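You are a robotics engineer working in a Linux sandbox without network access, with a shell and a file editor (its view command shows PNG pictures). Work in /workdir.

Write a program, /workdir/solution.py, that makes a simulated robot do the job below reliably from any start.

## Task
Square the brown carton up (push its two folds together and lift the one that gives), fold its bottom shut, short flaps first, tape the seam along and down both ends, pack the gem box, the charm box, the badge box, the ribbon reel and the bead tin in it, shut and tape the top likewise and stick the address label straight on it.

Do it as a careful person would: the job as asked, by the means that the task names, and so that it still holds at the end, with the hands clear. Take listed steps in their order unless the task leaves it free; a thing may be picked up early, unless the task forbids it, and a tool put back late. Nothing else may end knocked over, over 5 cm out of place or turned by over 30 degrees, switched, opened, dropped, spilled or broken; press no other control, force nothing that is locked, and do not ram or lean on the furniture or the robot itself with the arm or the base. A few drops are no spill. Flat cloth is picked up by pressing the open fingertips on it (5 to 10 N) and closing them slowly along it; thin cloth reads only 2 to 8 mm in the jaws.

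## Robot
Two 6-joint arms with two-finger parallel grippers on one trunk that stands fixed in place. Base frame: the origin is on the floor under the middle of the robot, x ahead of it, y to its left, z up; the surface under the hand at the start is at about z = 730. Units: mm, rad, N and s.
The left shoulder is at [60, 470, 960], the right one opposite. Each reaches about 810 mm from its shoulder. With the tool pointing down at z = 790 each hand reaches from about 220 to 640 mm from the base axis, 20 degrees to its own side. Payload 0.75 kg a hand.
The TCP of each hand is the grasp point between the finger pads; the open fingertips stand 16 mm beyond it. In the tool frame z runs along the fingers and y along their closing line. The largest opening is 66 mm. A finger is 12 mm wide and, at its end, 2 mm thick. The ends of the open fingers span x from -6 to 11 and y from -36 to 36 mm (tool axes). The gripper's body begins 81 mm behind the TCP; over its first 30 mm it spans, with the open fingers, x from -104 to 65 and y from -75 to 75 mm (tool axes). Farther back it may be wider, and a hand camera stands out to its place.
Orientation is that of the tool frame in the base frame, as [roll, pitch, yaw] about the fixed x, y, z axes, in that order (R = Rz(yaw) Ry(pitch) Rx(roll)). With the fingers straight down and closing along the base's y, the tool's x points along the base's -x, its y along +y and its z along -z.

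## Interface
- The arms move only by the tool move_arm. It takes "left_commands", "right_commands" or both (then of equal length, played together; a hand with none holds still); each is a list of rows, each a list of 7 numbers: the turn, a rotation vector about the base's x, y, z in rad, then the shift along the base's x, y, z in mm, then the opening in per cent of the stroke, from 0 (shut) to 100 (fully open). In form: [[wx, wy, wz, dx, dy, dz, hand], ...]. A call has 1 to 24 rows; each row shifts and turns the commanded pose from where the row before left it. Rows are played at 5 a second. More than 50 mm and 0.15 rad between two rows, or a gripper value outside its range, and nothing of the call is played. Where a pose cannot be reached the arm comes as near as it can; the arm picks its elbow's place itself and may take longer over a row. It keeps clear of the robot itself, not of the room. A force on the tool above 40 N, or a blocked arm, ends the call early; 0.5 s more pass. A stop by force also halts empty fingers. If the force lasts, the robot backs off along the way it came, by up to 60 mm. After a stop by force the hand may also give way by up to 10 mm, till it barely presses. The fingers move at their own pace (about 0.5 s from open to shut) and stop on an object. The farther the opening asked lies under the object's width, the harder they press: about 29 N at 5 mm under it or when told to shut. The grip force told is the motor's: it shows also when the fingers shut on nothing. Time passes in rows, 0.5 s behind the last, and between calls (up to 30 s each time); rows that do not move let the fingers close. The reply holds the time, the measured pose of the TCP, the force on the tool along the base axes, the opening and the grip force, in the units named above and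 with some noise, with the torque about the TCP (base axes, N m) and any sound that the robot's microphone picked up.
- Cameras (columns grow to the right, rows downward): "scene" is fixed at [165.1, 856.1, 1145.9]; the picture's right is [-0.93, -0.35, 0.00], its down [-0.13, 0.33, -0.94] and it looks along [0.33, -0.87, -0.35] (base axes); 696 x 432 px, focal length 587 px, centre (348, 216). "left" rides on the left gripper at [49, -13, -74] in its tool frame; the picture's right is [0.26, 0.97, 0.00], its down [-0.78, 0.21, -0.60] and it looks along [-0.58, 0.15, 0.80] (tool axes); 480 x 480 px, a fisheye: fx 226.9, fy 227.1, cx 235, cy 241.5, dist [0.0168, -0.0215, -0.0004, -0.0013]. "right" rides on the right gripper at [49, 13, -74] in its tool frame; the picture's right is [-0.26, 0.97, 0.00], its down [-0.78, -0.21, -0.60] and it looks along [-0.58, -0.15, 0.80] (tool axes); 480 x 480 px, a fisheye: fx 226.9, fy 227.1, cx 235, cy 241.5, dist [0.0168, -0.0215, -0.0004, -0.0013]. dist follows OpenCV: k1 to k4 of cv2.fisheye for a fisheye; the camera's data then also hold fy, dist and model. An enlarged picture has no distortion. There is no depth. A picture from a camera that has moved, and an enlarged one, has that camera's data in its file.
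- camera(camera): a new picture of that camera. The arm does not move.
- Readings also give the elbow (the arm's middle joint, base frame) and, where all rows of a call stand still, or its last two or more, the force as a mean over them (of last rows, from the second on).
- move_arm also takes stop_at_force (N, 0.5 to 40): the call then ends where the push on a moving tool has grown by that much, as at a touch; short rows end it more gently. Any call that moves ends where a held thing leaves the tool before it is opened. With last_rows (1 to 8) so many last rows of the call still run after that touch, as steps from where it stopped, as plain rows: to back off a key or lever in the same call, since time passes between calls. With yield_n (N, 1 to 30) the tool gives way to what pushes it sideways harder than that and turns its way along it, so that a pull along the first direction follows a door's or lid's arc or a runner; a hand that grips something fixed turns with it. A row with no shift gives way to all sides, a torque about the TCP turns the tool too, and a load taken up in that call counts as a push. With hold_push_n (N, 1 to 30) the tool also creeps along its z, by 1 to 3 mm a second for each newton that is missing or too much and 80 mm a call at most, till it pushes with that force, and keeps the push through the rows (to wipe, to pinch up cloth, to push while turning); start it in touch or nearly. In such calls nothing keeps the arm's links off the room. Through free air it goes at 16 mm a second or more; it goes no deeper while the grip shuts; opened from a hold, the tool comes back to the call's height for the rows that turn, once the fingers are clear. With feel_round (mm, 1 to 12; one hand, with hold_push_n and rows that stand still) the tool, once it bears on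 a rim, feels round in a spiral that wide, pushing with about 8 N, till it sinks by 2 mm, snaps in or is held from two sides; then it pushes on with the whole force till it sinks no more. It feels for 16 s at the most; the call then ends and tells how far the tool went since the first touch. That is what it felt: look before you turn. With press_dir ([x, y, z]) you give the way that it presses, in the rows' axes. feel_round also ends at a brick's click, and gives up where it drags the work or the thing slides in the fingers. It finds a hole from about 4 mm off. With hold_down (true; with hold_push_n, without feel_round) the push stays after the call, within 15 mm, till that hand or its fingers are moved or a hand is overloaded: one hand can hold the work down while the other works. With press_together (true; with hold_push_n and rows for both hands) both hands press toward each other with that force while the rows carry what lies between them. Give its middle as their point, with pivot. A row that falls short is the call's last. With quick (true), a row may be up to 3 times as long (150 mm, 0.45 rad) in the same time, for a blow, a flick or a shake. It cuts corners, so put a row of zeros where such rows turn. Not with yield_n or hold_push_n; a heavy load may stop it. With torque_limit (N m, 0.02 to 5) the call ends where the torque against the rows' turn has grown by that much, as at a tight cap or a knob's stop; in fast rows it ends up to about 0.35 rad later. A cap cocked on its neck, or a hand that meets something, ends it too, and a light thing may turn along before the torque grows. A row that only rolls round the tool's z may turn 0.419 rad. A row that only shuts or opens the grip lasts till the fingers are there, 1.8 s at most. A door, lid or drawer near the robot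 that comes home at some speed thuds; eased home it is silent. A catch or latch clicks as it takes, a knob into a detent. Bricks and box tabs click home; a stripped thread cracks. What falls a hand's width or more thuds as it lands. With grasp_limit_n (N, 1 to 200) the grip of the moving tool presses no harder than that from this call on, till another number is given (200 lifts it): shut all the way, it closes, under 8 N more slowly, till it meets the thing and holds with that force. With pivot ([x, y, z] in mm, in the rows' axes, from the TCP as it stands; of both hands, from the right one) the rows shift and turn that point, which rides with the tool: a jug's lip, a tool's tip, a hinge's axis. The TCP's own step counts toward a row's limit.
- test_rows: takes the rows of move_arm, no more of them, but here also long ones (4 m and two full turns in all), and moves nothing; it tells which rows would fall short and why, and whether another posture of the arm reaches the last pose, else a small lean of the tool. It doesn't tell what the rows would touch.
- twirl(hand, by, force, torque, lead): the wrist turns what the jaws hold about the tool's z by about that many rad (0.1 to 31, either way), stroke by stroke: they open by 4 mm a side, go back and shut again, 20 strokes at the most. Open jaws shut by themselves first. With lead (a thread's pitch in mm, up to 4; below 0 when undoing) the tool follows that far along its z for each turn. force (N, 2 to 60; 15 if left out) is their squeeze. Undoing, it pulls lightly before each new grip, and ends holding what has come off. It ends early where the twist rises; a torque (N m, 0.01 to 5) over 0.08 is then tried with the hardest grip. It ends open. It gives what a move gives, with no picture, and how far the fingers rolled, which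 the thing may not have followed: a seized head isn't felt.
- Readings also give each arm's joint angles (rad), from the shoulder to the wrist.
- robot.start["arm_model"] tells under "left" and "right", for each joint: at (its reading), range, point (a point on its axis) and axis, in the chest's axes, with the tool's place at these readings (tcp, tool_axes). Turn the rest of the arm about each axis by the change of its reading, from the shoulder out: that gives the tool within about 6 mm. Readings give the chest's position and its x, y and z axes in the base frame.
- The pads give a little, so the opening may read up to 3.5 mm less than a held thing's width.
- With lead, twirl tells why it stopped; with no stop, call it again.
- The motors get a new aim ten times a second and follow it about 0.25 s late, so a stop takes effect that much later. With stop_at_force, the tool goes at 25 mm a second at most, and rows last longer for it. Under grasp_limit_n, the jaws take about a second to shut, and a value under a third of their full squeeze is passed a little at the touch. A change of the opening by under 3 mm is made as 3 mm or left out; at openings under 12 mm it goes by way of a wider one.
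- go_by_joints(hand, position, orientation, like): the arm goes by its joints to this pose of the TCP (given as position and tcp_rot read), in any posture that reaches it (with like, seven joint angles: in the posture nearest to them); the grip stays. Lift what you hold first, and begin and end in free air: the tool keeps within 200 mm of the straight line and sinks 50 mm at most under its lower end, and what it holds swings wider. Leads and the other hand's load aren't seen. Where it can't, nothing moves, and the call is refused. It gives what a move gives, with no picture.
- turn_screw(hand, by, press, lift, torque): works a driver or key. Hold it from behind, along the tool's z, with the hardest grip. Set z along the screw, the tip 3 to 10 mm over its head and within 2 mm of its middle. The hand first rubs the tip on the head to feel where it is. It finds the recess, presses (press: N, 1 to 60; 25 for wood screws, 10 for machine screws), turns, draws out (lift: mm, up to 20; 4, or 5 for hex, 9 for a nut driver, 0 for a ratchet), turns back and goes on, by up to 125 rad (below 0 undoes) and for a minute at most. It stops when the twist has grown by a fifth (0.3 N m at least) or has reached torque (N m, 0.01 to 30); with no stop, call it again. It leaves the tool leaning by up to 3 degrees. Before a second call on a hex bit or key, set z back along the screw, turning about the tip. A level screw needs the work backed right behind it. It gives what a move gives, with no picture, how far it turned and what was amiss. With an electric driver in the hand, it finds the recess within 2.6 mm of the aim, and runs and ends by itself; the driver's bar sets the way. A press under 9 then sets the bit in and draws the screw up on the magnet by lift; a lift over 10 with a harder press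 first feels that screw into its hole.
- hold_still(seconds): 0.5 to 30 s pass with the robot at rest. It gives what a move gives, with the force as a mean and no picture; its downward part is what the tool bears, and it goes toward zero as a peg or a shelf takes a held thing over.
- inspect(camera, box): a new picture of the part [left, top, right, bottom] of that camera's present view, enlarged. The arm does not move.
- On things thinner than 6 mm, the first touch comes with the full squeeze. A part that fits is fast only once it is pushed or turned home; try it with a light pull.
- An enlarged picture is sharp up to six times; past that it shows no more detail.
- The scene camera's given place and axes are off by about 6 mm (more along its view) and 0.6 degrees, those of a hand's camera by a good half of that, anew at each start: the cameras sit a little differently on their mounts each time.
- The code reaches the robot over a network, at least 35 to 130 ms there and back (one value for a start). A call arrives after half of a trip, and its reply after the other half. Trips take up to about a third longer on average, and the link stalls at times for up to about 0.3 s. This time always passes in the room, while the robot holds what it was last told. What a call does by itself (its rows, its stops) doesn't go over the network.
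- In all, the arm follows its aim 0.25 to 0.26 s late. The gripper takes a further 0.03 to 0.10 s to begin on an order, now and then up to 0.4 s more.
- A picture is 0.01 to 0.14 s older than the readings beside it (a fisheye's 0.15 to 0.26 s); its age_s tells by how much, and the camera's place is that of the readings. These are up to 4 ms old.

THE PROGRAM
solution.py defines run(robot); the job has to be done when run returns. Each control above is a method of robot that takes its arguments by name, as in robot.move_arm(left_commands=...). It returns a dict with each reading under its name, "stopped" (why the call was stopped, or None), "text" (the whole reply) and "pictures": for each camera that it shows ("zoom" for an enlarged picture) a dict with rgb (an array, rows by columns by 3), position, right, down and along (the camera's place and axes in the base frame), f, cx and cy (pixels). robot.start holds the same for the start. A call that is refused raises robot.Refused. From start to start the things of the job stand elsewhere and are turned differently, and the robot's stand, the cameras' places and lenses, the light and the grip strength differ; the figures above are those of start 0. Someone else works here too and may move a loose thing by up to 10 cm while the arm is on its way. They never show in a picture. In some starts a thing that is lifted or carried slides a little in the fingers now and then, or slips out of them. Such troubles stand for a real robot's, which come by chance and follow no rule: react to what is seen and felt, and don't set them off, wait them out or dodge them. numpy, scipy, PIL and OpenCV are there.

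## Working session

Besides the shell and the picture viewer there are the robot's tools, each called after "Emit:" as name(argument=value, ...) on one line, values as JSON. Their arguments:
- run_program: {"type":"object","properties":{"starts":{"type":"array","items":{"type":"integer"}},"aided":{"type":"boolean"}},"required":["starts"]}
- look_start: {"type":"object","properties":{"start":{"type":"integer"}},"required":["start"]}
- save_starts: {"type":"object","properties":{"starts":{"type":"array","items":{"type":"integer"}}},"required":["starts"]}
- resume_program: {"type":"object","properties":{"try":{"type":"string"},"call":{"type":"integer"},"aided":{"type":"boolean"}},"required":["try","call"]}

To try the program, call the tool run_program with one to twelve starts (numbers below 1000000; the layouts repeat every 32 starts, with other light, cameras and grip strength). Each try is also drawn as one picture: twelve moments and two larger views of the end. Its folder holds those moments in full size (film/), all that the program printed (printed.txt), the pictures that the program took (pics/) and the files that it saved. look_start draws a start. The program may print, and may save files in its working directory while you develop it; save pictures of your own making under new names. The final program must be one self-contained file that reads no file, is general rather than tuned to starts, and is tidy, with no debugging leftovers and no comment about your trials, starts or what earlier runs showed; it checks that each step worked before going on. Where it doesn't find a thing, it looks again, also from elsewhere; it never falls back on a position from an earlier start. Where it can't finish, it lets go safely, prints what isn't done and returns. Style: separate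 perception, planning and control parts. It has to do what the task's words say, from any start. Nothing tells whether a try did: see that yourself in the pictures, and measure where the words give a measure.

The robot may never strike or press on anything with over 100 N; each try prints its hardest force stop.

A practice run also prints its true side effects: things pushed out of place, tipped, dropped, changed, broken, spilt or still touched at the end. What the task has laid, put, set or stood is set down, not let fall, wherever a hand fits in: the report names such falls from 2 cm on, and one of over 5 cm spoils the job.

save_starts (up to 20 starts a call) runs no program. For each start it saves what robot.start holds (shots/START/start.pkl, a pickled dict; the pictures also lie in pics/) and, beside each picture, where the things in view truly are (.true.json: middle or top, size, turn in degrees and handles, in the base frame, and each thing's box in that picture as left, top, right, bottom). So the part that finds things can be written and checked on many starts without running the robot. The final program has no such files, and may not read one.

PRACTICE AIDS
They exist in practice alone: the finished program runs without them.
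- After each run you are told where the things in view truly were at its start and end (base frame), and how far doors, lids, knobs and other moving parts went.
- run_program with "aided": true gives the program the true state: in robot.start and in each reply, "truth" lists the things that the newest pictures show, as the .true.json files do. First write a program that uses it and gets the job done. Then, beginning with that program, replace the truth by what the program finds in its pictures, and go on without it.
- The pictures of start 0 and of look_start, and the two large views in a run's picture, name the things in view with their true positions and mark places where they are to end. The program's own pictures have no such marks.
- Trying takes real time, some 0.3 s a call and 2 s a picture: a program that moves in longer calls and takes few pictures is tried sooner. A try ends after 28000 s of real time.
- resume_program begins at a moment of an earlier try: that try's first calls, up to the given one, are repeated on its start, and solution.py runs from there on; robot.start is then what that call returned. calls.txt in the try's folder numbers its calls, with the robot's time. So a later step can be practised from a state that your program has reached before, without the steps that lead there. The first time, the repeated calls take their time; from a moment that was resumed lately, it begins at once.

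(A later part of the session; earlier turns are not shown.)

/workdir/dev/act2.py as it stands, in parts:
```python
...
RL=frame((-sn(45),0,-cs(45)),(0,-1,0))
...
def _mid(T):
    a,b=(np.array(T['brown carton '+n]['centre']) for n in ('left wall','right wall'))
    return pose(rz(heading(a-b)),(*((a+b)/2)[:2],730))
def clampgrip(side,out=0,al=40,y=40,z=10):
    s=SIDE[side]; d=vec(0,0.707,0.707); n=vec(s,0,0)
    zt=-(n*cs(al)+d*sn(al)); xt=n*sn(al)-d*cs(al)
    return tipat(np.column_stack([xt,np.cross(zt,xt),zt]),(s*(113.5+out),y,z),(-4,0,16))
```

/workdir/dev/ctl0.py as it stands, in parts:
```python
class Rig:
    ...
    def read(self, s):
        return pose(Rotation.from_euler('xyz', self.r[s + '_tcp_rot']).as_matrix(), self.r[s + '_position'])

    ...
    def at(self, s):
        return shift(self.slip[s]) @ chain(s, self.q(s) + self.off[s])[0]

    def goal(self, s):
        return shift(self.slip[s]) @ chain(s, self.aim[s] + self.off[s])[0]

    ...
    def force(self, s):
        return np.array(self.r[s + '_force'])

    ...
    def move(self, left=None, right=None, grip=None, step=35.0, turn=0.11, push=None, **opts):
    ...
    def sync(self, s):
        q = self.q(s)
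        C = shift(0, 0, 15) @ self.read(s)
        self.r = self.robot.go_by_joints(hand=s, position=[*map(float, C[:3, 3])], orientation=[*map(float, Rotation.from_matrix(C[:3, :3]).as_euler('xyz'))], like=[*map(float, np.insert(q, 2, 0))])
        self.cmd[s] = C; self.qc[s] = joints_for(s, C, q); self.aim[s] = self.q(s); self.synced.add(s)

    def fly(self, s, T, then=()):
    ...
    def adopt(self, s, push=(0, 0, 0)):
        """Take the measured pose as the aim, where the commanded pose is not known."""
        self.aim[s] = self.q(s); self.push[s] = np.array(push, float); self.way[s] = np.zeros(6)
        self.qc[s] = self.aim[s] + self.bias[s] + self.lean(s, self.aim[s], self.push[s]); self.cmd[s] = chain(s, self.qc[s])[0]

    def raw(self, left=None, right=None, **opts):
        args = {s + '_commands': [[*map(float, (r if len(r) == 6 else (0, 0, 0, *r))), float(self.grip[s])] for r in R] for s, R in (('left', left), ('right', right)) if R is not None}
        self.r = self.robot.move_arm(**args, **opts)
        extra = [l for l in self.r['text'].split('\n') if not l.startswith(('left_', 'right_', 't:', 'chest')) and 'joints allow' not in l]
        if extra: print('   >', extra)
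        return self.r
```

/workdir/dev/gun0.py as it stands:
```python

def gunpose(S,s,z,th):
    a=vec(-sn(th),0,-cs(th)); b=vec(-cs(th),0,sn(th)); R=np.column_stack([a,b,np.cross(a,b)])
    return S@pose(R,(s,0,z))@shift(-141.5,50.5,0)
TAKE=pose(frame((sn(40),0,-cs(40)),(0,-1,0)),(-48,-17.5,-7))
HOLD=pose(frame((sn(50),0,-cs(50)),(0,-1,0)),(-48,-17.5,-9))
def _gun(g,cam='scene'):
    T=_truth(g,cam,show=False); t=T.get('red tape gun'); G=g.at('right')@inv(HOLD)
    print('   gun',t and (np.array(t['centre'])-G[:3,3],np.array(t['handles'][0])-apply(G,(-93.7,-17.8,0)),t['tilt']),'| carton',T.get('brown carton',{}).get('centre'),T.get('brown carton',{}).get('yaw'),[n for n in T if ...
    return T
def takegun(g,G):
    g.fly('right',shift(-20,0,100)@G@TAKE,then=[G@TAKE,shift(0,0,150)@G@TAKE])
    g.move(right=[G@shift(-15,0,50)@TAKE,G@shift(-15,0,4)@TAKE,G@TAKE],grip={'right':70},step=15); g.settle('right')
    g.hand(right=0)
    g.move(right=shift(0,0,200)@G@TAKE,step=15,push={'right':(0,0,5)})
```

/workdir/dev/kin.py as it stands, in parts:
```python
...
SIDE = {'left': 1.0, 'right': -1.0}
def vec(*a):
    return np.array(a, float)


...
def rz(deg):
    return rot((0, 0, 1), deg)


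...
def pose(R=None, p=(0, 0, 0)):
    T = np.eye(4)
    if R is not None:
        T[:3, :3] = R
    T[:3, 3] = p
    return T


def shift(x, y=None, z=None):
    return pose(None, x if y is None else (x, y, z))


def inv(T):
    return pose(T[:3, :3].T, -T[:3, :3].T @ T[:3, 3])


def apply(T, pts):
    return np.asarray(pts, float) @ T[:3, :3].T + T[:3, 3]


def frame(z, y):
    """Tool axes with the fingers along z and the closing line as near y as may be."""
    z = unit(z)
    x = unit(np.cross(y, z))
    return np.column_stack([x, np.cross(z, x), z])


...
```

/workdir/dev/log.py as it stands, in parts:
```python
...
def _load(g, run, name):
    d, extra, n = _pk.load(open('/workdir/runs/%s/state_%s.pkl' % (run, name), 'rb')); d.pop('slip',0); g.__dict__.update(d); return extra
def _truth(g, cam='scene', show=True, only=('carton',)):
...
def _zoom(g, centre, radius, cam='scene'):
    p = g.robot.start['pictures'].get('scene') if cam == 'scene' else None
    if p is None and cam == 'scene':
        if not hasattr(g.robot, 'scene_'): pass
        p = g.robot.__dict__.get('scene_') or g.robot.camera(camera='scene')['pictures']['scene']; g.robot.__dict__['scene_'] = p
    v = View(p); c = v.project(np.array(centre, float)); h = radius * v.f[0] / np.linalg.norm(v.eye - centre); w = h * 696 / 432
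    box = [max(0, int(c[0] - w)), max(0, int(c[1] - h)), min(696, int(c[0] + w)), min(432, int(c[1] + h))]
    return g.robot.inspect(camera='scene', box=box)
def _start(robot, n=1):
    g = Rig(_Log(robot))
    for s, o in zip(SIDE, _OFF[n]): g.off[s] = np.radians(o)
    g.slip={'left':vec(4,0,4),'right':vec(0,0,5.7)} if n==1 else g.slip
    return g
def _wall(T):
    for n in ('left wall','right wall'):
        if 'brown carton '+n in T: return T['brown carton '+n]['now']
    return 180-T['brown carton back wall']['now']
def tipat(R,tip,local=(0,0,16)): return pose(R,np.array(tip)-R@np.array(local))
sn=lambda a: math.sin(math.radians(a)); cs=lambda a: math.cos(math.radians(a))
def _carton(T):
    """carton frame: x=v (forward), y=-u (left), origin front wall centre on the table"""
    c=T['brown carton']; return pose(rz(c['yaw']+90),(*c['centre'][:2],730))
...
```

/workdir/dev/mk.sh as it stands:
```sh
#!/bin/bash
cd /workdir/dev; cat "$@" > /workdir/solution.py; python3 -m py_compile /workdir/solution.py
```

View /tmp/a.png

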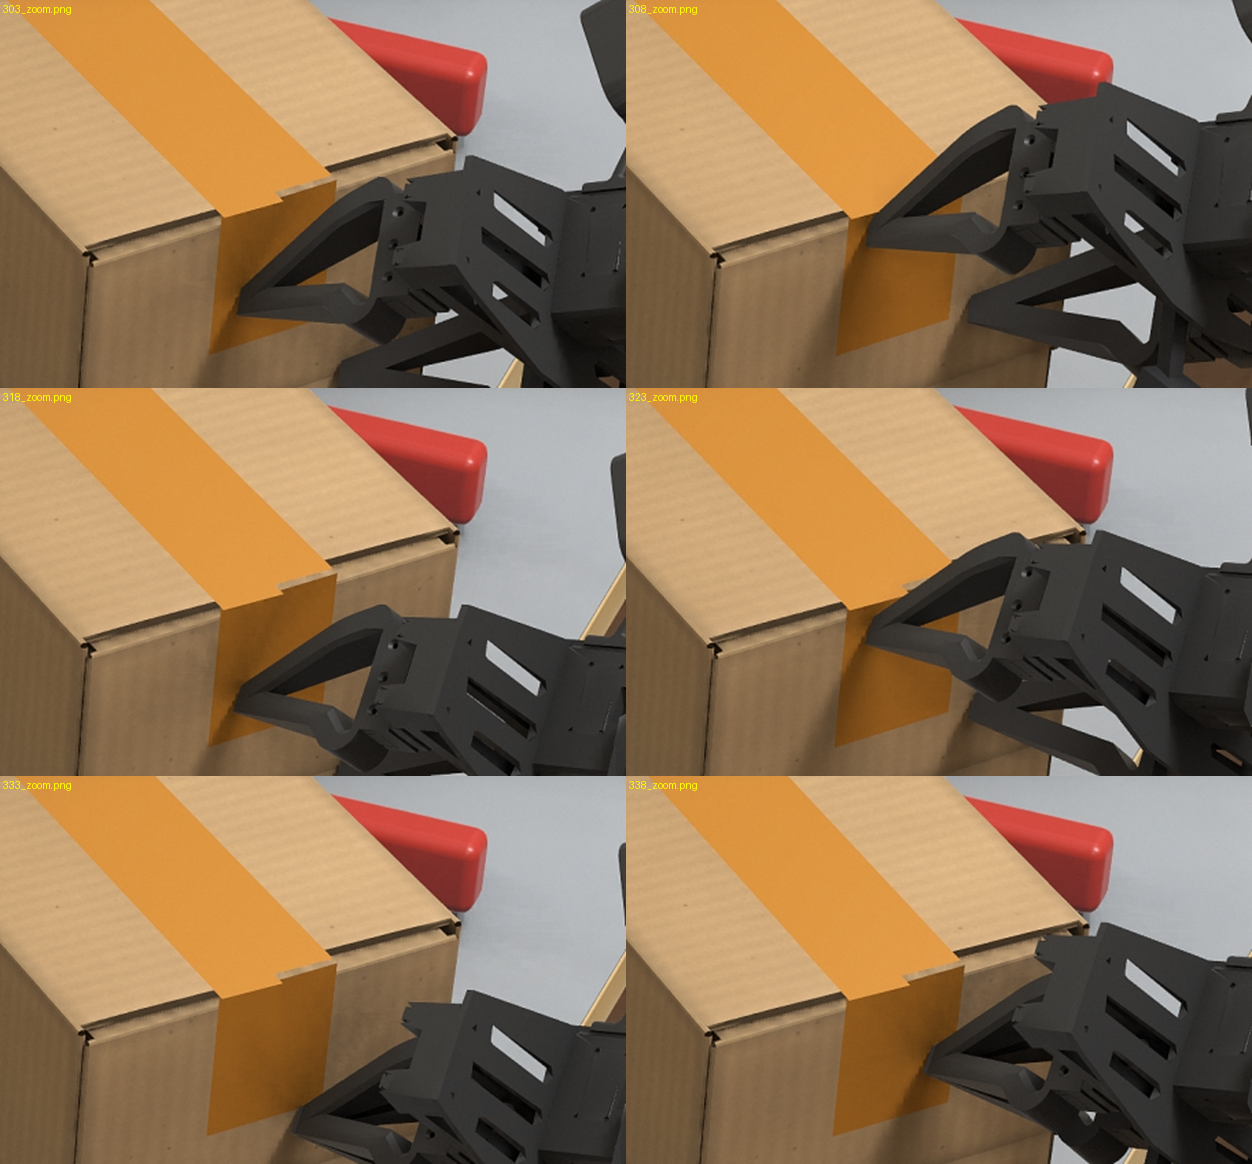

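```bash
cd /workdir/dev; cat > e30.py <<'E'
def run(robot):
    g=_start(robot); _load(g,'054_start1','touch')
    B0=pose(rz(143),(433,-70,851)); al=40
    cg=lambda s,out=0: clampgrip(s,out,al=al,y=25,z=0)
    go=lambda Ks,out=0,f=0,**k: g.move(*[[K@cg(s,out) for K in Ks] for s in SIDE],push={s:-SIDE[s]*f*Ks[-1][:3,0] for s in SIDE},**k)
    def z(tag,pic=False):
        T=_truth(g,show=False); c=T['brown carton']
        print(tag,c['centre'],c['yaw'],c['tilt'],T['brown carton inside']['top'],*[apply(inv(B0)@g.at(s),(-4,0,16)) for s in SIDE],*[B0[:3,:3].T@g.force(s) for s in SIDE])
        if pic: _zoom(g,(335,-15,860),70)
    go([B0]*3,0,8); z('clamp')
    B1=B0@shift(0,-25,0)
    go([B1],0,8,step=5); z('side')
    go([shift(0,0,25)@B1],0,8,step=5); z('up'); go([B1],0,8,step=5); z('down'); go([B1]*3,0,0); z('loose')
    mid=(g.read('left')[:3,3]-g.read('right')[:3,3])/2
    g.raw([(0,0,0)]*6,[(0,0,0)]*6,hold_push_n=10,press_together=True,pivot=[*map(float,mid)]); z('pt')
    g.raw([(0,0,0)]*3+[(0,0,4)]*6,[(0,0,0)]*3+[(0,0,4)]*6,hold_push_n=10,press_together=True,pivot=[*map(float,mid)]); z('pt up',True)
E
./mk.sh kin.py cam.py ctl0.py log.py gun0.py act2.py e30.py
```

```text
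(no output)
```

Emit:
resume_program(try="054_start1", call=248, aided=true)

```text
start 1: the program ran to its end; ended at 358 s after 15 calls; force stops 0; side effects: oc carton right is still touched; oc carton left is still touched; picture: runs/056_start1/film.png
truly, at the start (base frame, mm): brown carton middle [460.0, 80.0, 732.0], turned -90.0 degrees; gem box middle [380.0, 421.0, 744.0], turned -55.0 degrees; brown carton inside top [420.0, 80.0, 808.0], turned -90.0 degrees; charm box middle [486.0, 463.0, 745.0], turned 130.0 degrees; badge box middle [359.0, 238.0, 742.0], turned -20.0 degrees; ribbon reel middle [455.0, 284.0, 744.0], turned 162.0 degrees; bead tin middle [622.0, 427.0, 743.0], turned 68.0 degrees; address label middle [515.0, -440.0, 805.0], turned -90.0 degrees; brown carton back bottom flap middle [376.0, -70.0, 741.0], turned to 0.0 degrees (shut 90.0, open 0.0); brown carton back wall middle [460.0, -70.0, 741.0], turned to 178.0 degrees (shut 90.0, open 0.0); brown carton front bottom flap middle [376.0, 80.0, 732.0], turned to 0.0 degrees (shut 90.0, open 0.0); brown carton left bottom flap middle [380.0, 115.0, 738.0], turned to 0.0 degrees (shut 90.0, open 0.0); brown carton left wall middle [460.0, 115.0, 738.0], turned to 2.0 degrees (shut 90.0, open 0.0); brown carton back top flap middle [544.0, -70.0, 741.0], turned to 0.0 degrees (shut 90.0, open 0.0); brown carton front top flap middle [544.0, 80.0, 732.0], turned to 0.0 degrees (shut 90.0, open 0.0); brown carton left top flap middle [540.0, 115.0, 738.0], turned to 0.0 degrees (shut 90.0, open 0.0)
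truly, at the end (base frame, mm): brown carton middle [397.0, -128.0, 851.0], turned -41.0 degrees; gem box middle [380.0, 421.0, 744.0], turned -55.0 degrees; brown carton inside top [448.0, -70.0, 891.0], turned -41.0 degrees; charm box middle [486.0, 463.0, 745.0], turned 130.0 degrees; badge box middle [359.0, 238.0, 742.0], turned -20.0 degrees; ribbon reel middle [455.0, 284.0, 744.0], turned 162.0 degrees; bead tin middle [622.0, 427.0, 743.0], turned 68.0 degrees; address label middle [515.0, -440.0, 805.0], turned -90.0 degrees; brown carton right wall middle [530.0, -142.0, 851.0], turned to 92.3 degrees (shut 90.0, open 0.0); brown carton left wall middle [362.0, 6.0, 851.0], turned to 92.3 degrees (shut 90.0, open 0.0); brown carton left bottom flap middle [392.0, -18.0, 893.0], turned to 89.9 degrees (shut 90.0, open 0.0); brown carton left top flap middle [362.0, 6.0, 772.0], turned to -0.0 degrees (shut 90.0, open 0.0); brown carton right top flap middle [530.0, -142.0, 772.0], turned to -0.0 degrees (shut 90.0, open 0.0); brown carton front bottom flap middle [422.0, -99.0, 897.0], turned to 90.2 degrees (shut 90.0, open 0.0); brown carton back bottom flap middle [469.0, -37.0, 897.0], turned to 90.2 degrees (shut 90.0, open 0.0); red tape gun middle [504.0, -276.0, 759.0], turned 2.0 degrees
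truly, parts that move: brown carton back bottom flap turns from 90 (shut) to 0 (open) degrees: 0 at the start, 0 to 90.3 on the way, 90.2 at the end; brown carton back wall turns from 90 (shut) to 0 (open) degrees: 178 at the start, 87.7 to 178 on the way, 87.7 at the end; brown carton front bottom flap turns from 90 (shut) to 0 (open) degrees: 0 at the start, 0 to 90.2 on the way, 90.2 at the end; brown carton left bottom flap turns from 90 (shut) to 0 (open) degrees: 0 at the start, 0 to 90 on the way, 89.9 at the end; brown carton left wall turns from 90 (shut) to 0 (open) degrees: 2 at the start, 2 to 92.3 on the way, 92.3 at the end; brown carton back top flap turns from 90 (shut) to 0 (open) degrees: 0 at the start, 0 to 0 on the way, 0 at the end; brown carton front top flap turns from 90 (shut) to 0 (open) degrees: 0 at the start, -0.3 to 0 on the way, -0.3 at the end; brown carton left top flap turns from 90 (shut) to 0 (open) degrees: 0 at the start, 0 to 0 on the way, -0 at the end
clamp [384.0, -129.0, 851.0] -38.0 90 [431.0, -69.0, 891.0] [112.4  24.4   0. ] [-113.2   25.8   -0.6] [15.5 -5.3  2.8] [-0.7 10.5  2.2]
side [384.0, -129.0, 851.0] -38.0 90 [431.0, -69.0, 891.0] [113.5  -2.   -1.9] [-112.3    1.2   -0.6] [ 0.6 10.1 -6.3] [ 0.6 12.8  2.8]
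up [382.0, -127.0, 851.0] -40.0 90 [431.0, -68.0, 891.0] [113.8  -3.   22.3] [-110.7    1.1   21.9] [ 3.8  5.2 -5.8] [-13.9  -6.   -6.3]
down [384.0, -123.0, 852.0] -40.0 90 [434.0, -64.0, 891.0] [113.9  -4.9  -3.2] [-111.3   -6.2   17.5] [16.7 -7.3  3.6] [-4.5  8.3 12.7]
loose [385.0, -124.0, 851.0] -39.0 90 [434.0, -65.0, 891.0] [113.8  -4.2  -4.5] [-113.7   -3.3   -0.3] [ 5.1 -5.2  2.6] [4.4 5.8 3. ]
pt [393.0, -127.0, 851.0] -40.0 90 [443.0, -68.0, 891.0] [104.8   7.   -8.7] [-120.7    7.6  -13.5] [17.4 -8.5  4. ] [-18.2 -12.9  -5.6]
pt up [397.0, -128.0, 851.0] -41.0 90 [448.0, -70.0, 891.0] [99.1  8.8 -4.1] [-126.4   10.9   10.9] [15.3 -0.6 -7.5] [-20.7 -10.6  -3.9]
```

```bash
cd /workdir/dev; cat > e31.py <<'E'
def run(robot):
    g=_start(robot); _load(g,'054_start1','touch')
    B0=pose(rz(143),(433,-70,851)); S=shift(0,0,49.5)@B0
    def z(tag,pic=False):
        T=_truth(g,show=False); c=T['brown carton']
        print(tag,c['centre'],c['yaw'],c['tilt'],T['brown carton inside']['top'],*[apply(inv(S)@g.at(s),(1.5,0,16)) for s in SIDE],*[B0[:3,:3].T@g.force(s) for s in SIDE])
        if pic: _zoom(g,(435,-65,860),150)
    g.move(*[B0@clampgrip(s,20,y=25,z=0) for s in SIDE]); g.move(*[B0@clampgrip(s,20,y=25,z=100) for s in SIDE])
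    L=lambda x,y,h: S@tipat(RL,(x,y,h),(7,0,16)); R=lambda x,y,h: S@tipat(frame((0,-sn(35),-cs(35)),(1,0,0)),(x,y,h),(7,0,16))
    g.move(L(50,-50,30),R(-50,50,30),grip={'left':0,'right':0}); g.move(L(50,-50,0),R(-50,50,0),step=6); 
    P={s:(0,0,-6) for s in SIDE}
    g.move(L(50,-50,-1),R(-50,50,-1),push=P); z('press')
    S1=pose(rz(20),(455,-10,900.5))@pose(rz(143)); S=S1
    g.move(L(50,-50,-1),R(-50,50,-1),push=P,step=10,turn=0.04); z('drag',True)
    g.move(L(50,-50,0),R(-50,50,0)); g.move(L(50,-50,50),R(-50,50,50)); T=_truth(g,show=False); S=shift(0,0,170.5)@_mid(T)
    C=lambda s,out,h=0,x=0: S@tipat(frame((0,SIDE[s]*cs(35),-sn(35)),(SIDE[s],0,0)) if s=='left' else frame((0,-cs(35),-sn(35)),(1,0,0)),(x,-SIDE[s]*(78.25+out),-45+h),(-4,0,16))
    C=lambda s,out,h=0,x=0: S@tipat(frame((0,SIDE[s]*cs(45),-sn(45)),(-SIDE[s],0,0)),(x,-SIDE[s]*(78.25+out),-45+h),(-4,0,16))
    print([C(s,0)[:3,0] for s in SIDE])
    g.move(*[C(s,30,95) for s in SIDE],grip={'left':100,'right':100}); g.move(*[C(s,15) for s in SIDE]); g.move(*[C(s,0) for s in SIDE],step=5)
    P={s:S[:3,1]*SIDE[s]*8 for s in SIDE}
    g.move(*[[C(s,0)]*3 for s in SIDE],push=P); z('clamp',True)
    g.move(*[C(s,0,25) for s in SIDE],push=P,step=5); z('up',True)
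E
./mk.sh kin.py cam.py ctl0.py log.py gun0.py act2.py e31.py
```

```text
(no output)
```

Emit:
resume_program(try="054_start1", call=248, aided=true)

```text
start 1: the program crashed; ended at 353 s after 6 calls; force stops 0; side effects: oc carton back bottom is still touched; oc carton front bottom is still touched; picture: runs/057_start1/film.png
truly, at the start (base frame, mm): brown carton middle [460.0, 80.0, 732.0], turned -90.0 degrees; gem box middle [380.0, 421.0, 744.0], turned -55.0 degrees; brown carton inside top [420.0, 80.0, 808.0], turned -90.0 degrees; charm box middle [486.0, 463.0, 745.0], turned 130.0 degrees; badge box middle [359.0, 238.0, 742.0], turned -20.0 degrees; ribbon reel middle [455.0, 284.0, 744.0], turned 162.0 degrees; bead tin middle [622.0, 427.0, 743.0], turned 68.0 degrees; address label middle [515.0, -440.0, 805.0], turned -90.0 degrees; brown carton back bottom flap middle [376.0, -70.0, 741.0], turned to 0.0 degrees (shut 90.0, open 0.0); brown carton back wall middle [460.0, -70.0, 741.0], turned to 178.0 degrees (shut 90.0, open 0.0); brown carton front bottom flap middle [376.0, 80.0, 732.0], turned to 0.0 degrees (shut 90.0, open 0.0); brown carton left bottom flap middle [380.0, 115.0, 738.0], turned to 0.0 degrees (shut 90.0, open 0.0); brown carton left wall middle [460.0, 115.0, 738.0], turned to 2.0 degrees (shut 90.0, open 0.0); brown carton back top flap middle [544.0, -70.0, 741.0], turned to 0.0 degrees (shut 90.0, open 0.0); brown carton front top flap middle [544.0, 80.0, 732.0], turned to 0.0 degrees (shut 90.0, open 0.0); brown carton left top flap middle [540.0, 115.0, 738.0], turned to 0.0 degrees (shut 90.0, open 0.0)
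truly, at the end (base frame, mm): brown carton middle [390.0, -132.0, 851.0], turned -37.0 degrees; gem box middle [380.0, 421.0, 744.0], turned -55.0 degrees; brown carton inside top [436.0, -71.0, 891.0], turned -37.0 degrees; charm box middle [486.0, 463.0, 745.0], turned 130.0 degrees; badge box middle [359.0, 238.0, 742.0], turned -20.0 degrees; ribbon reel middle [455.0, 284.0, 744.0], turned 162.0 degrees; bead tin middle [622.0, 427.0, 743.0], turned 68.0 degrees; brown carton front bottom flap middle [413.0, -102.0, 897.0], turned to 90.2 degrees (shut 90.0, open 0.0); brown carton left bottom flap middle [375.0, -24.0, 893.0], turned to 90.0 degrees (shut 90.0, open 0.0); brown carton back bottom flap middle [454.0, -36.0, 897.0], turned to 90.3 degrees (shut 90.0, open 0.0); brown carton back wall middle [477.0, -5.0, 851.0], turned to 87.7 degrees (shut 90.0, open 0.0); brown carton left wall middle [344.0, -2.0, 851.0], turned to 92.3 degrees (shut 90.0, open 0.0); brown carton front top flap middle [390.0, -132.0, 768.0], turned to 0.1 degrees (shut 90.0, open 0.0); brown carton back top flap middle [476.0, -6.0, 768.0], turned to 1.1 degrees (shut 90.0, open 0.0); brown carton left top flap middle [344.0, -2.0, 771.0], turned to -0.0 degrees (shut 90.0, open 0.0); red tape gun middle [504.0, -276.0, 759.0], turned 2.0 degrees
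truly, parts that move: brown carton back bottom flap turns from 90 (shut) to 0 (open) degrees: 0 at the start, 0 to 90.3 on the way, 90.3 at the end; brown carton back wall turns from 90 (shut) to 0 (open) degrees: 178 at the start, 87.7 to 178 on the way, 87.7 at the end; brown carton front bottom flap turns from 90 (shut) to 0 (open) degrees: 0 at the start, 0 to 90.2 on the way, 90.2 at the end; brown carton left bottom flap turns from 90 (shut) to 0 (open) degrees: 0 at the start, 0 to 90 on the way, 90 at the end; brown carton left wall turns from 90 (shut) to 0 (open) degrees: 2 at the start, 2 to 92.3 on the way, 92.3 at the end; brown carton back top flap turns from 90 (shut) to 0 (open) degrees: 0 at the start, 0 to 1.1 on the way, 1.1 at the end; brown carton front top flap turns from 90 (shut) to 0 (open) degrees: 0 at the start, 0 to 1.3 on the way, 0.1 at the end; brown carton left top flap turns from 90 (shut) to 0 (open) degrees: 0 at the start, 0 to 0 on the way, -0 at the end
Traceback (most recent call last):
  File "solution.py", line 540, in run
    g.move(L(50,-50,-1),R(-50,50,-1),push=P); z('press')
                                              ~^^^^^^^^^
  File "solution.py", line 534, in z
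    print(tag,c['centre'],c['yaw'],c['tilt'],T['brown carton inside']['top'],*[apply(inv(S)@g.at(s),(1.5,0,16)) for s in SIDE],*[B0[:3,:3].T@g.force(s) for s in SIDE])
                                             ~^^^^^^^^^^^^^^^^^^^^^^^
KeyError: 'brown carton inside'
```

```bash
cd /workdir/dev; sed -i "s/,T\['brown carton inside'\]\['top'\]//" e31.py; ./mk.sh kin.py cam.py ctl0.py log.py gun0.py act2.py e31.py
```

```text
(no output)
```

Emit:
resume_program(try="054_start1", call=248, aided=true)

```text
start 1: the program ran to its end; ended at 367 s after 21 calls; force stops 0; side effects: oc carton is still touched; oc carton back is still touched; picture: runs/058_start1/film.png
truly, at the start (base frame, mm): brown carton middle [460.0, 80.0, 732.0], turned -90.0 degrees; gem box middle [380.0, 421.0, 744.0], turned -55.0 degrees; brown carton inside top [420.0, 80.0, 808.0], turned -90.0 degrees; charm box middle [486.0, 463.0, 745.0], turned 130.0 degrees; badge box middle [359.0, 238.0, 742.0], turned -20.0 degrees; ribbon reel middle [455.0, 284.0, 744.0], turned 162.0 degrees; bead tin middle [622.0, 427.0, 743.0], turned 68.0 degrees; address label middle [515.0, -440.0, 805.0], turned -90.0 degrees; brown carton back bottom flap middle [376.0, -70.0, 741.0], turned to 0.0 degrees (shut 90.0, open 0.0); brown carton back wall middle [460.0, -70.0, 741.0], turned to 178.0 degrees (shut 90.0, open 0.0); brown carton front bottom flap middle [376.0, 80.0, 732.0], turned to 0.0 degrees (shut 90.0, open 0.0); brown carton left bottom flap middle [380.0, 115.0, 738.0], turned to 0.0 degrees (shut 90.0, open 0.0); brown carton left wall middle [460.0, 115.0, 738.0], turned to 2.0 degrees (shut 90.0, open 0.0); brown carton back top flap middle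 [544.0, -70.0, 741.0], turned to 0.0 degrees (shut 90.0, open 0.0); brown carton front top flap middle [544.0, 80.0, 732.0], turned to 0.0 degrees (shut 90.0, open 0.0); brown carton left top flap middle [540.0, 115.0, 738.0], turned to 0.0 degrees (shut 90.0, open 0.0)
truly, at the end (base frame, mm): brown carton middle [440.0, -83.0, 851.0], turned -18.0 degrees; gem box middle [380.0, 421.0, 744.0], turned -55.0 degrees; charm box middle [486.0, 463.0, 745.0], turned 130.0 degrees; badge box middle [359.0, 238.0, 742.0], turned -20.0 degrees; ribbon reel middle [455.0, 284.0, 744.0], turned 162.0 degrees; bead tin middle [622.0, 427.0, 743.0], turned 68.0 degrees; address label middle [515.0, -440.0, 805.0], turned -90.0 degrees; brown carton back wall middle [481.0, 65.0, 851.0], turned to 87.7 degrees (shut 90.0, open 0.0); brown carton back bottom flap middle [469.0, 28.0, 897.0], turned to 90.2 degrees (shut 90.0, open 0.0); brown carton front bottom flap middle [451.0, -47.0, 897.0], turned to 90.2 degrees (shut 90.0, open 0.0); brown carton left bottom flap middle [391.0, 15.0, 893.0], turned to 89.9 degrees (shut 90.0, open 0.0); brown carton back top flap middle [481.0, 64.0, 768.0], turned to 1.1 degrees (shut 90.0, open 0.0); brown carton front top flap middle [439.0, -83.0, 768.0], turned to -0.5 degrees (shut 90.0, open 0.0); brown carton left wall middle [354.0, 25.0, 851.0], turned to 92.3 degrees (shut 90.0, open 0.0); brown carton left top flap middle [354.0, 25.0, 772.0], turned to -0.0 degrees (shut 90.0, open 0.0); brown carton right top flap middle [567.0, -44.0, 772.0], turned to -0.0 degrees (shut 90.0, open 0.0)
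truly, parts that move: brown carton back bottom flap turns from 90 (shut) to 0 (open) degrees: 0 at the start, 0 to 90.3 on the way, 90.2 at the end; brown carton back wall turns from 90 (shut) to 0 (open) degrees: 178 at the start, 87.7 to 178 on the way, 87.7 at the end; brown carton front bottom flap turns from 90 (shut) to 0 (open) degrees: 0 at the start, 0 to 90.2 on the way, 90.2 at the end; brown carton left bottom flap turns from 90 (shut) to 0 (open) degrees: 0 at the start, 0 to 90 on the way, 89.9 at the end; brown carton left wall turns from 90 (shut) to 0 (open) degrees: 2 at the start, 2 to 92.3 on the way, 92.3 at the end; brown carton back top flap turns from 90 (shut) to 0 (open) degrees: 0 at the start, -0.1 to 12.7 on the way, 1.1 at the end; brown carton front top flap turns from 90 (shut) to 0 (open) degrees: 0 at the start, -4.4 to 1.3 on the way, -0.5 at the end; brown carton left top flap turns from 90 (shut) to 0 (open) degrees: 0 at the start, 0 to 0 on the way, -0 at the end
press [390.0, -132.0, 851.0] -37.0 90 [ 49.  -55.9   2.2] [-50.1  42.4   2.6] [0.9 0.2 9.4] [-1.7 -4.8 11.7]
drag [436.0, -86.0, 851.0] -20.0 91 [ 47.8 -54.6   1.2] [-51.5  49.3   0.7] [-10.9   3.5   0.3] [ 2.9 10.8  9. ]
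[array([ 0.2,  0.7, -0.7]), array([-0.2, -0.7, -0.7])]
clamp [440.0, -83.0, 851.0] -18.0 90 [  4.6 -82.8 -55.2] [  2.3  80.6 -52.3] [ 6.3 -8.7  1.5] [ 0.  15.6  1.4]
up [440.0, -83.0, 851.0] -18.0 90 [  7.7 -82.3 -32.8] [  3.3  80.8 -27.6] [ 2.7 -7.7 -6.2] [-2.7  7.5 -7.5]
```

```bash
cd /workdir/dev; cat > e32.py <<'E'
def run(robot):
    g=_start(robot); _load(g,'054_start1','touch')
    S=pose(rz(162),(460.5,-9,900.5))
    for s in SIDE: g.grip[s]=100; g.adopt(s)
    def z(tag,pic=False):
        T=_truth(g,show=False); c=T['brown carton']
        print(tag,c['centre'],c['yaw'],c['tilt'],*[apply(inv(S)@g.at(s),(1.5,0,16)) for s in SIDE],*[S[:3,:3].T@g.force(s) for s in SIDE])
        if pic: _zoom(g,(465,-5,860),150)
    g.raw([(*(-S[:3,1]*12),0)]*5,[(*(S[:3,1]*12),0)]*5); g.raw([(0,0,30)]*4,[(0,0,30)]*4)
    for s in SIDE: g.sync(s)
    for al,sg,w in ((45,1,100),(45,1,0)):
        C=lambda s,out,h=0,x=0: S@tipat(frame((0,SIDE[s]*cs(al),-sn(al)),(sg*SIDE[s],0,0)),(x,-SIDE[s]*(78.25+out),-45+h),(7,0,16))
        if w:
            for s in SIDE: g.fly(s,C(s,40,95),then=[C(s,0)])
        g.move(*[C(s,15) for s in SIDE],grip={'left':w,'right':w}); g.move(*[C(s,0) for s in SIDE],step=5)
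        P={s:S[:3,1]*SIDE[s]*8 for s in SIDE}
        g.move(*[[C(s,0)]*3 for s in SIDE],push=P); z('clamp')
        g.move(*[C(s,0,25) for s in SIDE],push=P,step=5); z('up',True)
        g.move(*[C(s,0,0) for s in SIDE],push=P,step=5); z('down')
        P={s:S[:3,1]*SIDE[s]*15 for s in SIDE}
        g.move(*[[C(s,0)]*3 for s in SIDE],push=P); g.move(*[C(s,0,25) for s in SIDE],push=P,step=5); z('up15')
        g.move(*[C(s,0,0) for s in SIDE],push=P,step=5); g.move(*[[C(s,0)]*3 for s in SIDE])
E
./mk.sh kin.py cam.py ctl0.py log.py gun0.py act2.py e32.py; tail -1 ../runs/058_start1/calls.txt
```

```text
269 367.3 s inspect
```

Emit:
resume_program(try="058_start1", call=269, aided=true)

```text
start 1: the program crashed; ended at 368 s after 1 calls; force stops 0; side effects: oc carton is still touched; oc carton back is still touched; picture: runs/059_start1/film.png
truly, at the start (base frame, mm): brown carton middle [460.0, 80.0, 732.0], turned -90.0 degrees; gem box middle [380.0, 421.0, 744.0], turned -55.0 degrees; brown carton inside top [420.0, 80.0, 808.0], turned -90.0 degrees; charm box middle [486.0, 463.0, 745.0], turned 130.0 degrees; badge box middle [359.0, 238.0, 742.0], turned -20.0 degrees; ribbon reel middle [455.0, 284.0, 744.0], turned 162.0 degrees; bead tin middle [622.0, 427.0, 743.0], turned 68.0 degrees; address label middle [515.0, -440.0, 805.0], turned -90.0 degrees; brown carton back bottom flap middle [376.0, -70.0, 741.0], turned to 0.0 degrees (shut 90.0, open 0.0); brown carton back wall middle [460.0, -70.0, 741.0], turned to 178.0 degrees (shut 90.0, open 0.0); brown carton front bottom flap middle [376.0, 80.0, 732.0], turned to 0.0 degrees (shut 90.0, open 0.0); brown carton left bottom flap middle [380.0, 115.0, 738.0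], turned to 0.0 degrees (shut 90.0, open 0.0); brown carton left wall middle [460.0, 115.0, 738.0], turned to 2.0 degrees (shut 90.0, open 0.0); brown carton back top flap middle [544.0, -70.0, 741.0], turned to 0.0 degrees (shut 90.0, open 0.0); brown carton front top flap middle [544.0, 80.0, 732.0], turned to 0.0 degrees (shut 90.0, open 0.0); brown carton left top flap middle [540.0, 115.0, 738.0], turned to 0.0 degrees (shut 90.0, open 0.0)
truly, at the end (base frame, mm): brown carton middle [440.0, -83.0, 851.0], turned -18.0 degrees; gem box middle [380.0, 421.0, 744.0], turned -55.0 degrees; charm box middle [486.0, 463.0, 745.0], turned 130.0 degrees; badge box middle [359.0, 238.0, 742.0], turned -20.0 degrees; ribbon reel middle [455.0, 284.0, 744.0], turned 162.0 degrees; bead tin middle [622.0, 427.0, 743.0], turned 68.0 degrees; address label middle [515.0, -440.0, 805.0], turned -90.0 degrees; brown carton back wall middle [481.0, 65.0, 851.0], turned to 87.7 degrees (shut 90.0, open 0.0); brown carton back bottom flap middle [469.0, 29.0, 897.0], turned to 90.2 degrees (shut 90.0, open 0.0); brown carton front bottom flap middle [451.0, -47.0, 897.0], turned to 90.2 degrees (shut 90.0, open 0.0); brown carton left bottom flap middle [391.0, 15.0, 893.0], turned to 89.9 degrees (shut 90.0, open 0.0); brown carton back top flap middle [481.0, 64.0, 768.0], turned to 1.1 degrees (shut 90.0, open 0.0); brown carton front top flap middle [439.0, -83.0, 768.0], turned to -0.5 degrees (shut 90.0, open 0.0); brown carton left wall middle [354.0, 25.0, 851.0], turned to 92.3 degrees (shut 90.0, open 0.0); brown carton left top flap middle [354.0, 25.0, 772.0], turned to -0.0 degrees (shut 90.0, open 0.0); brown carton right top flap middle [567.0, -44.0, 772.0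], turned to -0.0 degrees (shut 90.0, open 0.0)
truly, parts that move: brown carton back bottom flap turns from 90 (shut) to 0 (open) degrees: 0 at the start, 0 to 90.3 on the way, 90.2 at the end; brown carton back wall turns from 90 (shut) to 0 (open) degrees: 178 at the start, 87.7 to 178 on the way, 87.7 at the end; brown carton front bottom flap turns from 90 (shut) to 0 (open) degrees: 0 at the start, 0 to 90.2 on the way, 90.2 at the end; brown carton left bottom flap turns from 90 (shut) to 0 (open) degrees: 0 at the start, 0 to 90 on the way, 89.9 at the end; brown carton left wall turns from 90 (shut) to 0 (open) degrees: 2 at the start, 2 to 92.3 on the way, 92.3 at the end; brown carton back top flap turns from 90 (shut) to 0 (open) degrees: 0 at the start, -0.1 to 1.9 on the way, 1.1 at the end; brown carton front top flap turns from 90 (shut) to 0 (open) degrees: 0 at the start, -4.4 to 1.3 on the way, -0.5 at the end; brown carton left top flap turns from 90 (shut) to 0 (open) degrees: 0 at the start, 0 to 0 on the way, -0 at the end
Traceback (most recent call last):
  File "solution.py", line 537, in run
    g.raw([(*(-S[:3,1]*12),0)]*5,[(*(S[:3,1]*12),0)]*5); g.raw([(0,0,30)]*4,[(0,0,30)]*4)
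    ~~~~~^^^^^^^^^^^^^^^^^^^^^^^^^^^^^^^^^^^^^^^^^^^^^^
  File "solution.py", line 398, in raw
    self.r = self.robot.move_arm(**args, **opts)
             ~~~~~~~~~~~~~~~~~~~^^^^^^^^^^^^^^^^
  File "solution.py", line 416, in g
    r = f(**kw); self.n += 1; self._put(name, kw, r); self.last = r
Refused: a row must be a list of 7 entries
```

```bash
cd /workdir/dev; sed -i 's/g.raw(\[(\*(-S\[:3,1\]\*12),0)\]\*5,\[(\*(S\[:3,1\]\*12),0)\]\*5)/g.raw([-S[:3,1]*12]*5,[S[:3,1]*12]*5)/' e32.py; ./mk.sh kin.py cam.py ctl0.py log.py gun0.py act2.py e32.py; grep -n "g.raw" e32.py
```

```text
9:    g.raw([-S[:3,1]*12]*5,[S[:3,1]*12]*5); g.raw([(0,0,30)]*4,[(0,0,30)]*4)
```

Emit:
resume_program(try="058_start1", call=269, aided=true)

```text
start 1: the program ran to its end; ended at 415 s after 36 calls; force stops 0; side effects: oc carton is still touched; oc carton back is still touched; picture: runs/060_start1/film.png
truly, at the start (base frame, mm): brown carton middle [460.0, 80.0, 732.0], turned -90.0 degrees; gem box middle [380.0, 421.0, 744.0], turned -55.0 degrees; brown carton inside top [420.0, 80.0, 808.0], turned -90.0 degrees; charm box middle [486.0, 463.0, 745.0], turned 130.0 degrees; badge box middle [359.0, 238.0, 742.0], turned -20.0 degrees; ribbon reel middle [455.0, 284.0, 744.0], turned 162.0 degrees; bead tin middle [622.0, 427.0, 743.0], turned 68.0 degrees; address label middle [515.0, -440.0, 805.0], turned -90.0 degrees; brown carton back bottom flap middle [376.0, -70.0, 741.0], turned to 0.0 degrees (shut 90.0, open 0.0); brown carton back wall middle [460.0, -70.0, 741.0], turned to 178.0 degrees (shut 90.0, open 0.0); brown carton front bottom flap middle [376.0, 80.0, 732.0], turned to 0.0 degrees (shut 90.0, open 0.0); brown carton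 left bottom flap middle [380.0, 115.0, 738.0], turned to 0.0 degrees (shut 90.0, open 0.0); brown carton left wall middle [460.0, 115.0, 738.0], turned to 2.0 degrees (shut 90.0, open 0.0); brown carton back top flap middle [544.0, -70.0, 741.0], turned to 0.0 degrees (shut 90.0, open 0.0); brown carton front top flap middle [544.0, 80.0, 732.0], turned to 0.0 degrees (shut 90.0, open 0.0); brown carton left top flap middle [540.0, 115.0, 738.0], turned to 0.0 degrees (shut 90.0, open 0.0)
truly, at the end (base frame, mm): brown carton middle [447.0, -79.0, 851.0], turned -22.0 degrees; gem box middle [380.0, 421.0, 744.0], turned -55.0 degrees; brown carton inside top [475.0, -8.0, 891.0], turned -22.0 degrees; charm box middle [486.0, 463.0, 745.0], turned 130.0 degrees; badge box middle [359.0, 238.0, 742.0], turned -20.0 degrees; ribbon reel middle [455.0, 284.0, 744.0], turned 162.0 degrees; bead tin middle [622.0, 427.0, 743.0], turned 68.0 degrees; address label middle [515.0, -440.0, 805.0], turned -90.0 degrees; brown carton back wall middle [498.0, 66.0, 851.0], turned to 87.7 degrees (shut 90.0, open 0.0); brown carton back bottom flap middle [484.0, 30.0, 897.0], turned to 90.0 degrees (shut 90.0, open 0.0); brown carton front bottom flap middle [461.0, -44.0, 897.0], turned to 90.1 degrees (shut 90.0, open 0.0); brown carton front top flap middle [447.0, -78.0, 768.0], turned to 1.2 degrees (shut 90.0, open 0.0); brown carton back top flap middle [498.0, 66.0, 768.0], turned to -0.4 degrees (shut 90.0, open 0.0); brown carton left bottom flap middle [405.0, 22.0, 893.0], turned to 89.8 degrees (shut 90.0, open 0.0); brown carton left wall middle [369.0, 35.0, 851.0], turned to 92.3 degrees (shut 90.0, open 0.0); brown carton right wall middle [576.0, -48.0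, 851.0], turned to 92.3 degrees (shut 90.0, open 0.0)
truly, parts that move: brown carton back bottom flap turns from 90 (shut) to 0 (open) degrees: 0 at the start, 0 to 90.2 on the way, 90 at the end; brown carton back wall turns from 90 (shut) to 0 (open) degrees: 178 at the start, 87.7 to 178 on the way, 87.7 at the end; brown carton front bottom flap turns from 90 (shut) to 0 (open) degrees: 0 at the start, 0 to 90.2 on the way, 90.1 at the end; brown carton left bottom flap turns from 90 (shut) to 0 (open) degrees: 0 at the start, 0 to 89.9 on the way, 89.8 at the end; brown carton left wall turns from 90 (shut) to 0 (open) degrees: 2 at the start, 2 to 92.3 on the way, 92.3 at the end; brown carton back top flap turns from 90 (shut) to 0 (open) degrees: 0 at the start, -0.9 to 1.1 on the way, -0.4 at the end; brown carton front top flap turns from 90 (shut) to 0 (open) degrees: 0 at the start, -0.5 to 1.4 on the way, 1.2 at the end; brown carton left top flap turns from 90 (shut) to 0 (open) degrees: 0 at the start, 0 to 0 on the way, -0 at the end
clamp [443.0, -80.0, 851.0] -17.0 90 [ -1.5 -83.3 -50.5] [  0.8  84.8 -52.2] [  6.6 -13.6   0.9] [ 3.8 14.2  1. ]
up [443.0, -81.0, 851.0] -17.0 90 [  0.3 -82.9 -28.4] [  1.1  84.6 -29.2] [ -0.6 -10.3  -5.6] [ 0.6 11.4 -6.9]
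down [444.0, -79.0, 851.0] -17.0 90 [ -1.1 -84.2 -51.3] [  0.5  83.5 -51.2] [ -0.2 -11.7   4.3] [-1.8  9.7  5.2]
STOP stopped in row 3 (left hand): the arm was blocked (hand on something outside); the commanded pose is now the measured one []
STOP stopped in row 6 (left hand): the arm was blocked (hand on something outside); the commanded pose is now the measured one []
up15 [444.0, -78.0, 851.0] -17.0 90 [ -6.7 -85.6 -11.8] [ -0.7  82.1 -23.1] [11.3 -1.8  0.4] [-1.2 -1.4  1.7]
STOP stopped in row 8 (left hand): the arm was blocked (hand on something outside); the commanded pose is now the measured one []
clamp [446.0, -78.0, 851.0] -18.0 90 [ -7.  -86.  -36.5] [ -3.   81.3 -41.9] [ 15.1 -15.5   0.4] [ 4.9 20.   2. ]
up [445.0, -78.0, 851.0] -20.0 90 [ -6.3 -86.2 -14.1] [  0.   80.8 -18.4] [ -0.8 -12.1  -6. ] [ 1.  12.4 -7.9]
down [446.0, -77.0, 851.0] -21.0 90 [ -7.5 -87.6 -36.1] [  0.1  79.6 -41.6] [ -2.7 -11.8   3.7] [-0.8 10.   5.2]
STOP stopped in row 3 (left hand): the arm was blocked (hand on something outside); the commanded pose is now the measured one []
STOP stopped in row 4 (left hand): the arm was blocked (hand on something outside); the commanded pose is now the measured one []
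up15 [445.0, -77.0, 851.0] -21.0 90 [ -9.1 -85.8  -8.8] [  1.4  80.5 -20.2] [ 9.6 -1.5  0.5] [-1.1 -0.6  1.4]
STOP stopped in row 9 (left hand): the arm was blocked (hand on something outside); the commanded pose is now the measured one []
```

```bash
cd /workdir/dev; cat > e33.py <<'E'
def run(robot):
    g=_start(robot); _load(g,'029_start1','squared'); g.slip['right']=vec(0,6,5.7)
    T=_truth(g); S=_carton(T)@shift(0,0,157)
    def z(tag,pic=False):
        T=_truth(g,show=False); c=T['brown carton']
        print(tag,c['centre'],c['yaw'],c['tilt'],_wall(T),*[apply(inv(S)@g.at(s),(1.5,0,16)) for s in SIDE],*[S[:3,:3].T@g.force(s) for s in SIDE])
        if pic: _zoom(g,(465,-5,860),150)
    g.move(shift(-30,50,130)@g.goal('left'),shift(0,-30,60)@g.goal('right'),grip={'left':0,'right':0})
    P=lambda s,h,x=0: S@tipat(frame((0,-SIDE[s]*sn(35),-cs(35)),(-SIDE[s],0,0)),(x,SIDE[s]*70,h),(-4,0,16))
    for s in SIDE: g.fly(s,P(s,60))
    g.move(*[P(s,0) for s in SIDE],step=8); F={s:(0,0,-4) for s in SIDE}
    g.move(*[P(s,-1) for s in SIDE],push=F); z('press')
    g.move(*[P(s,-1,-30) for s in SIDE],push=F,step=6); z('drag',True)
    g.move(*[P(s,0,-30) for s in SIDE]); g.move(*[P(s,40,-30) for s in SIDE]); S=_carton(_truth(g))@shift(0,0,157)
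    C=lambda s,out,h=0,x=0: S@tipat(frame((0,-SIDE[s]*cs(30),-sn(30)),(-SIDE[s],0,0)),(x,SIDE[s]*(113.5+out),-60+h),(-4,0,16))
    g.move(*[C(s,30,100) for s in SIDE],grip={'left':100,'right':100}); g.move(*[C(s,15) for s in SIDE]); g.move(*[C(s,0) for s in SIDE],step=5)
    F={s:-S[:3,1]*SIDE[s]*8 for s in SIDE}
    g.move(*[[C(s,0)]*3 for s in SIDE],push=F); z('clamp')
    g.move(*[C(s,0,25) for s in SIDE],push=F,step=5); z('up',True)
E
./mk.sh kin.py cam.py ctl0.py log.py gun0.py act2.py e33.py
```

```text
(no output)
```

Emit:
resume_program(try="029_start1", call=37, aided=true)

```text
start 1: the program ran to its end; ended at 88 s after 22 calls; force stops 0; side effects: oc carton right is still touched; oc carton left is still touched; picture: runs/061_start1/film.png
truly, at the start (base frame, mm): brown carton middle [460.0, 80.0, 732.0], turned -90.0 degrees; gem box middle [380.0, 421.0, 744.0], turned -55.0 degrees; brown carton inside top [420.0, 80.0, 808.0], turned -90.0 degrees; charm box middle [486.0, 463.0, 745.0], turned 130.0 degrees; badge box middle [359.0, 238.0, 742.0], turned -20.0 degrees; ribbon reel middle [455.0, 284.0, 744.0], turned 162.0 degrees; bead tin middle [622.0, 427.0, 743.0], turned 68.0 degrees; address label middle [515.0, -440.0, 805.0], turned -90.0 degrees; brown carton back bottom flap middle [376.0, -70.0, 741.0], turned to 0.0 degrees (shut 90.0, open 0.0); brown carton back wall middle [460.0, -70.0, 741.0], turned to 178.0 degrees (shut 90.0, open 0.0); brown carton front bottom flap middle [376.0, 80.0, 732.0], turned to 0.0 degrees (shut 90.0, open 0.0); brown carton left bottom flap middle [380.0, 115.0, 738.0], turned to 0.0 degrees (shut 90.0, open 0.0); brown carton left wall middle [460.0, 115.0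, 738.0], turned to 2.0 degrees (shut 90.0, open 0.0); brown carton back top flap middle [544.0, -70.0, 741.0], turned to 0.0 degrees (shut 90.0, open 0.0); brown carton front top flap middle [544.0, 80.0, 732.0], turned to 0.0 degrees (shut 90.0, open 0.0); brown carton left top flap middle [540.0, 115.0, 738.0], turned to 0.0 degrees (shut 90.0, open 0.0)
truly, at the end (base frame, mm): brown carton middle [469.0, 87.0, 774.0], turned -88.0 degrees; gem box middle [380.0, 421.0, 744.0], turned -55.0 degrees; brown carton inside top [428.0, 115.0, 845.0], turned -88.0 degrees; charm box middle [486.0, 463.0, 745.0], turned 130.0 degrees; badge box middle [359.0, 238.0, 742.0], turned -20.0 degrees; ribbon reel middle [455.0, 284.0, 744.0], turned 162.0 degrees; bead tin middle [622.0, 427.0, 743.0], turned 68.0 degrees; address label middle [515.0, -440.0, 805.0], turned -90.0 degrees; brown carton right wall middle [474.0, -46.0, 886.0], turned to 42.7 degrees (shut 90.0, open 0.0); brown carton left wall middle [466.0, 160.0, 803.0], turned to 42.7 degrees (shut 90.0, open 0.0); brown carton right bottom flap middle [394.0, -49.0, 885.0], turned to 1.4 degrees (shut 90.0, open 0.0); brown carton left bottom flap middle [386.0, 157.0, 802.0], turned to 0.5 degrees (shut 90.0, open 0.0); brown carton back wall middle [470.0, 26.0, 914.0], turned to 137.3 degrees (shut 90.0, open 0.0); brown carton right top flap middle [553.0, -43.0, 886.0], turned to -0.0 degrees (shut 90.0, open 0.0); brown carton left top flap middle [546.0, 163.0, 804.0], turned to -0.0 degrees (shut 90.0, open 0.0); brown carton back bottom flap middle [387.0, 23.0, 913.0], turned to 0.0 degrees (shut 90.0, open 0.0)
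truly, parts that move: brown carton back bottom flap turns from 90 (shut) to 0 (open) degrees: 0 at the start, 0 to 0 on the way, 0 at the end; brown carton back wall turns from 90 (shut) to 0 (open) degrees: 178 at the start, 46.1 to 178 on the way, 137.3 at the end; brown carton front bottom flap turns from 90 (shut) to 0 (open) degrees: 0 at the start, -0.1 to 4.5 on the way, 0.8 at the end; brown carton left bottom flap turns from 90 (shut) to 0 (open) degrees: 0 at the start, 0 to 0.5 on the way, 0.5 at the end; brown carton left wall turns from 90 (shut) to 0 (open) degrees: 2 at the start, 2 to 133.9 on the way, 42.7 at the end; brown carton back top flap turns from 90 (shut) to 0 (open) degrees: 0 at the start, 0 to 0 on the way, 0 at the end; brown carton front top flap turns from 90 (shut) to 0 (open) degrees: 0 at the start, 0 to 0.1 on the way, 0.1 at the end; brown carton left top flap turns from 90 (shut) to 0 (open) degrees: 0 at the start, 0 to 0 on the way, -0 at the end
  truth[1]: brown carton [487.  40. 732.] yaw -87.0 tilt 0; BBF=0 FBF=-0 RBF=2 LBF=0 BW=92 LW=88 BTF=0
press [487.0, 40.0, 732.0] -87.0 0 87.9 [ 1.6 67.3  1.1] [ -1.  -66.8   0.3] [-2.1  1.4  6.6] [-2.1 -1.4  6.4]
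drag [474.0, 42.0, 735.0] -86.0 4 86.1 [-28.5  67.2   3.9] [-25.8 -68.8   3.3] [ 9.7 -7.1  1.5] [12.   7.4  3.5]
  truth[14]: brown carton [475.  41. 732.] yaw -87.0 tilt 0; BW=94 BBF=0 LW=86 BTF=0 LBF=0 RBF=2 LTF=-0 FBF=1
clamp [473.0, 64.0, 750.0] -87.0 9 67.0 [  1.9 113.9 -57.4] [   0.1 -114.6  -58.5] [-4.9 11.8  4.4] [ -6.1 -13.8   2.6]
up [469.0, 87.0, 774.0] -88.0 23 42.7 [-14.5  91.3 -28.6] [-23.8 -84.3 -31.6] [ 7.4 -3.8 -6.3] [ 9.1  3.9 -7.3]
```

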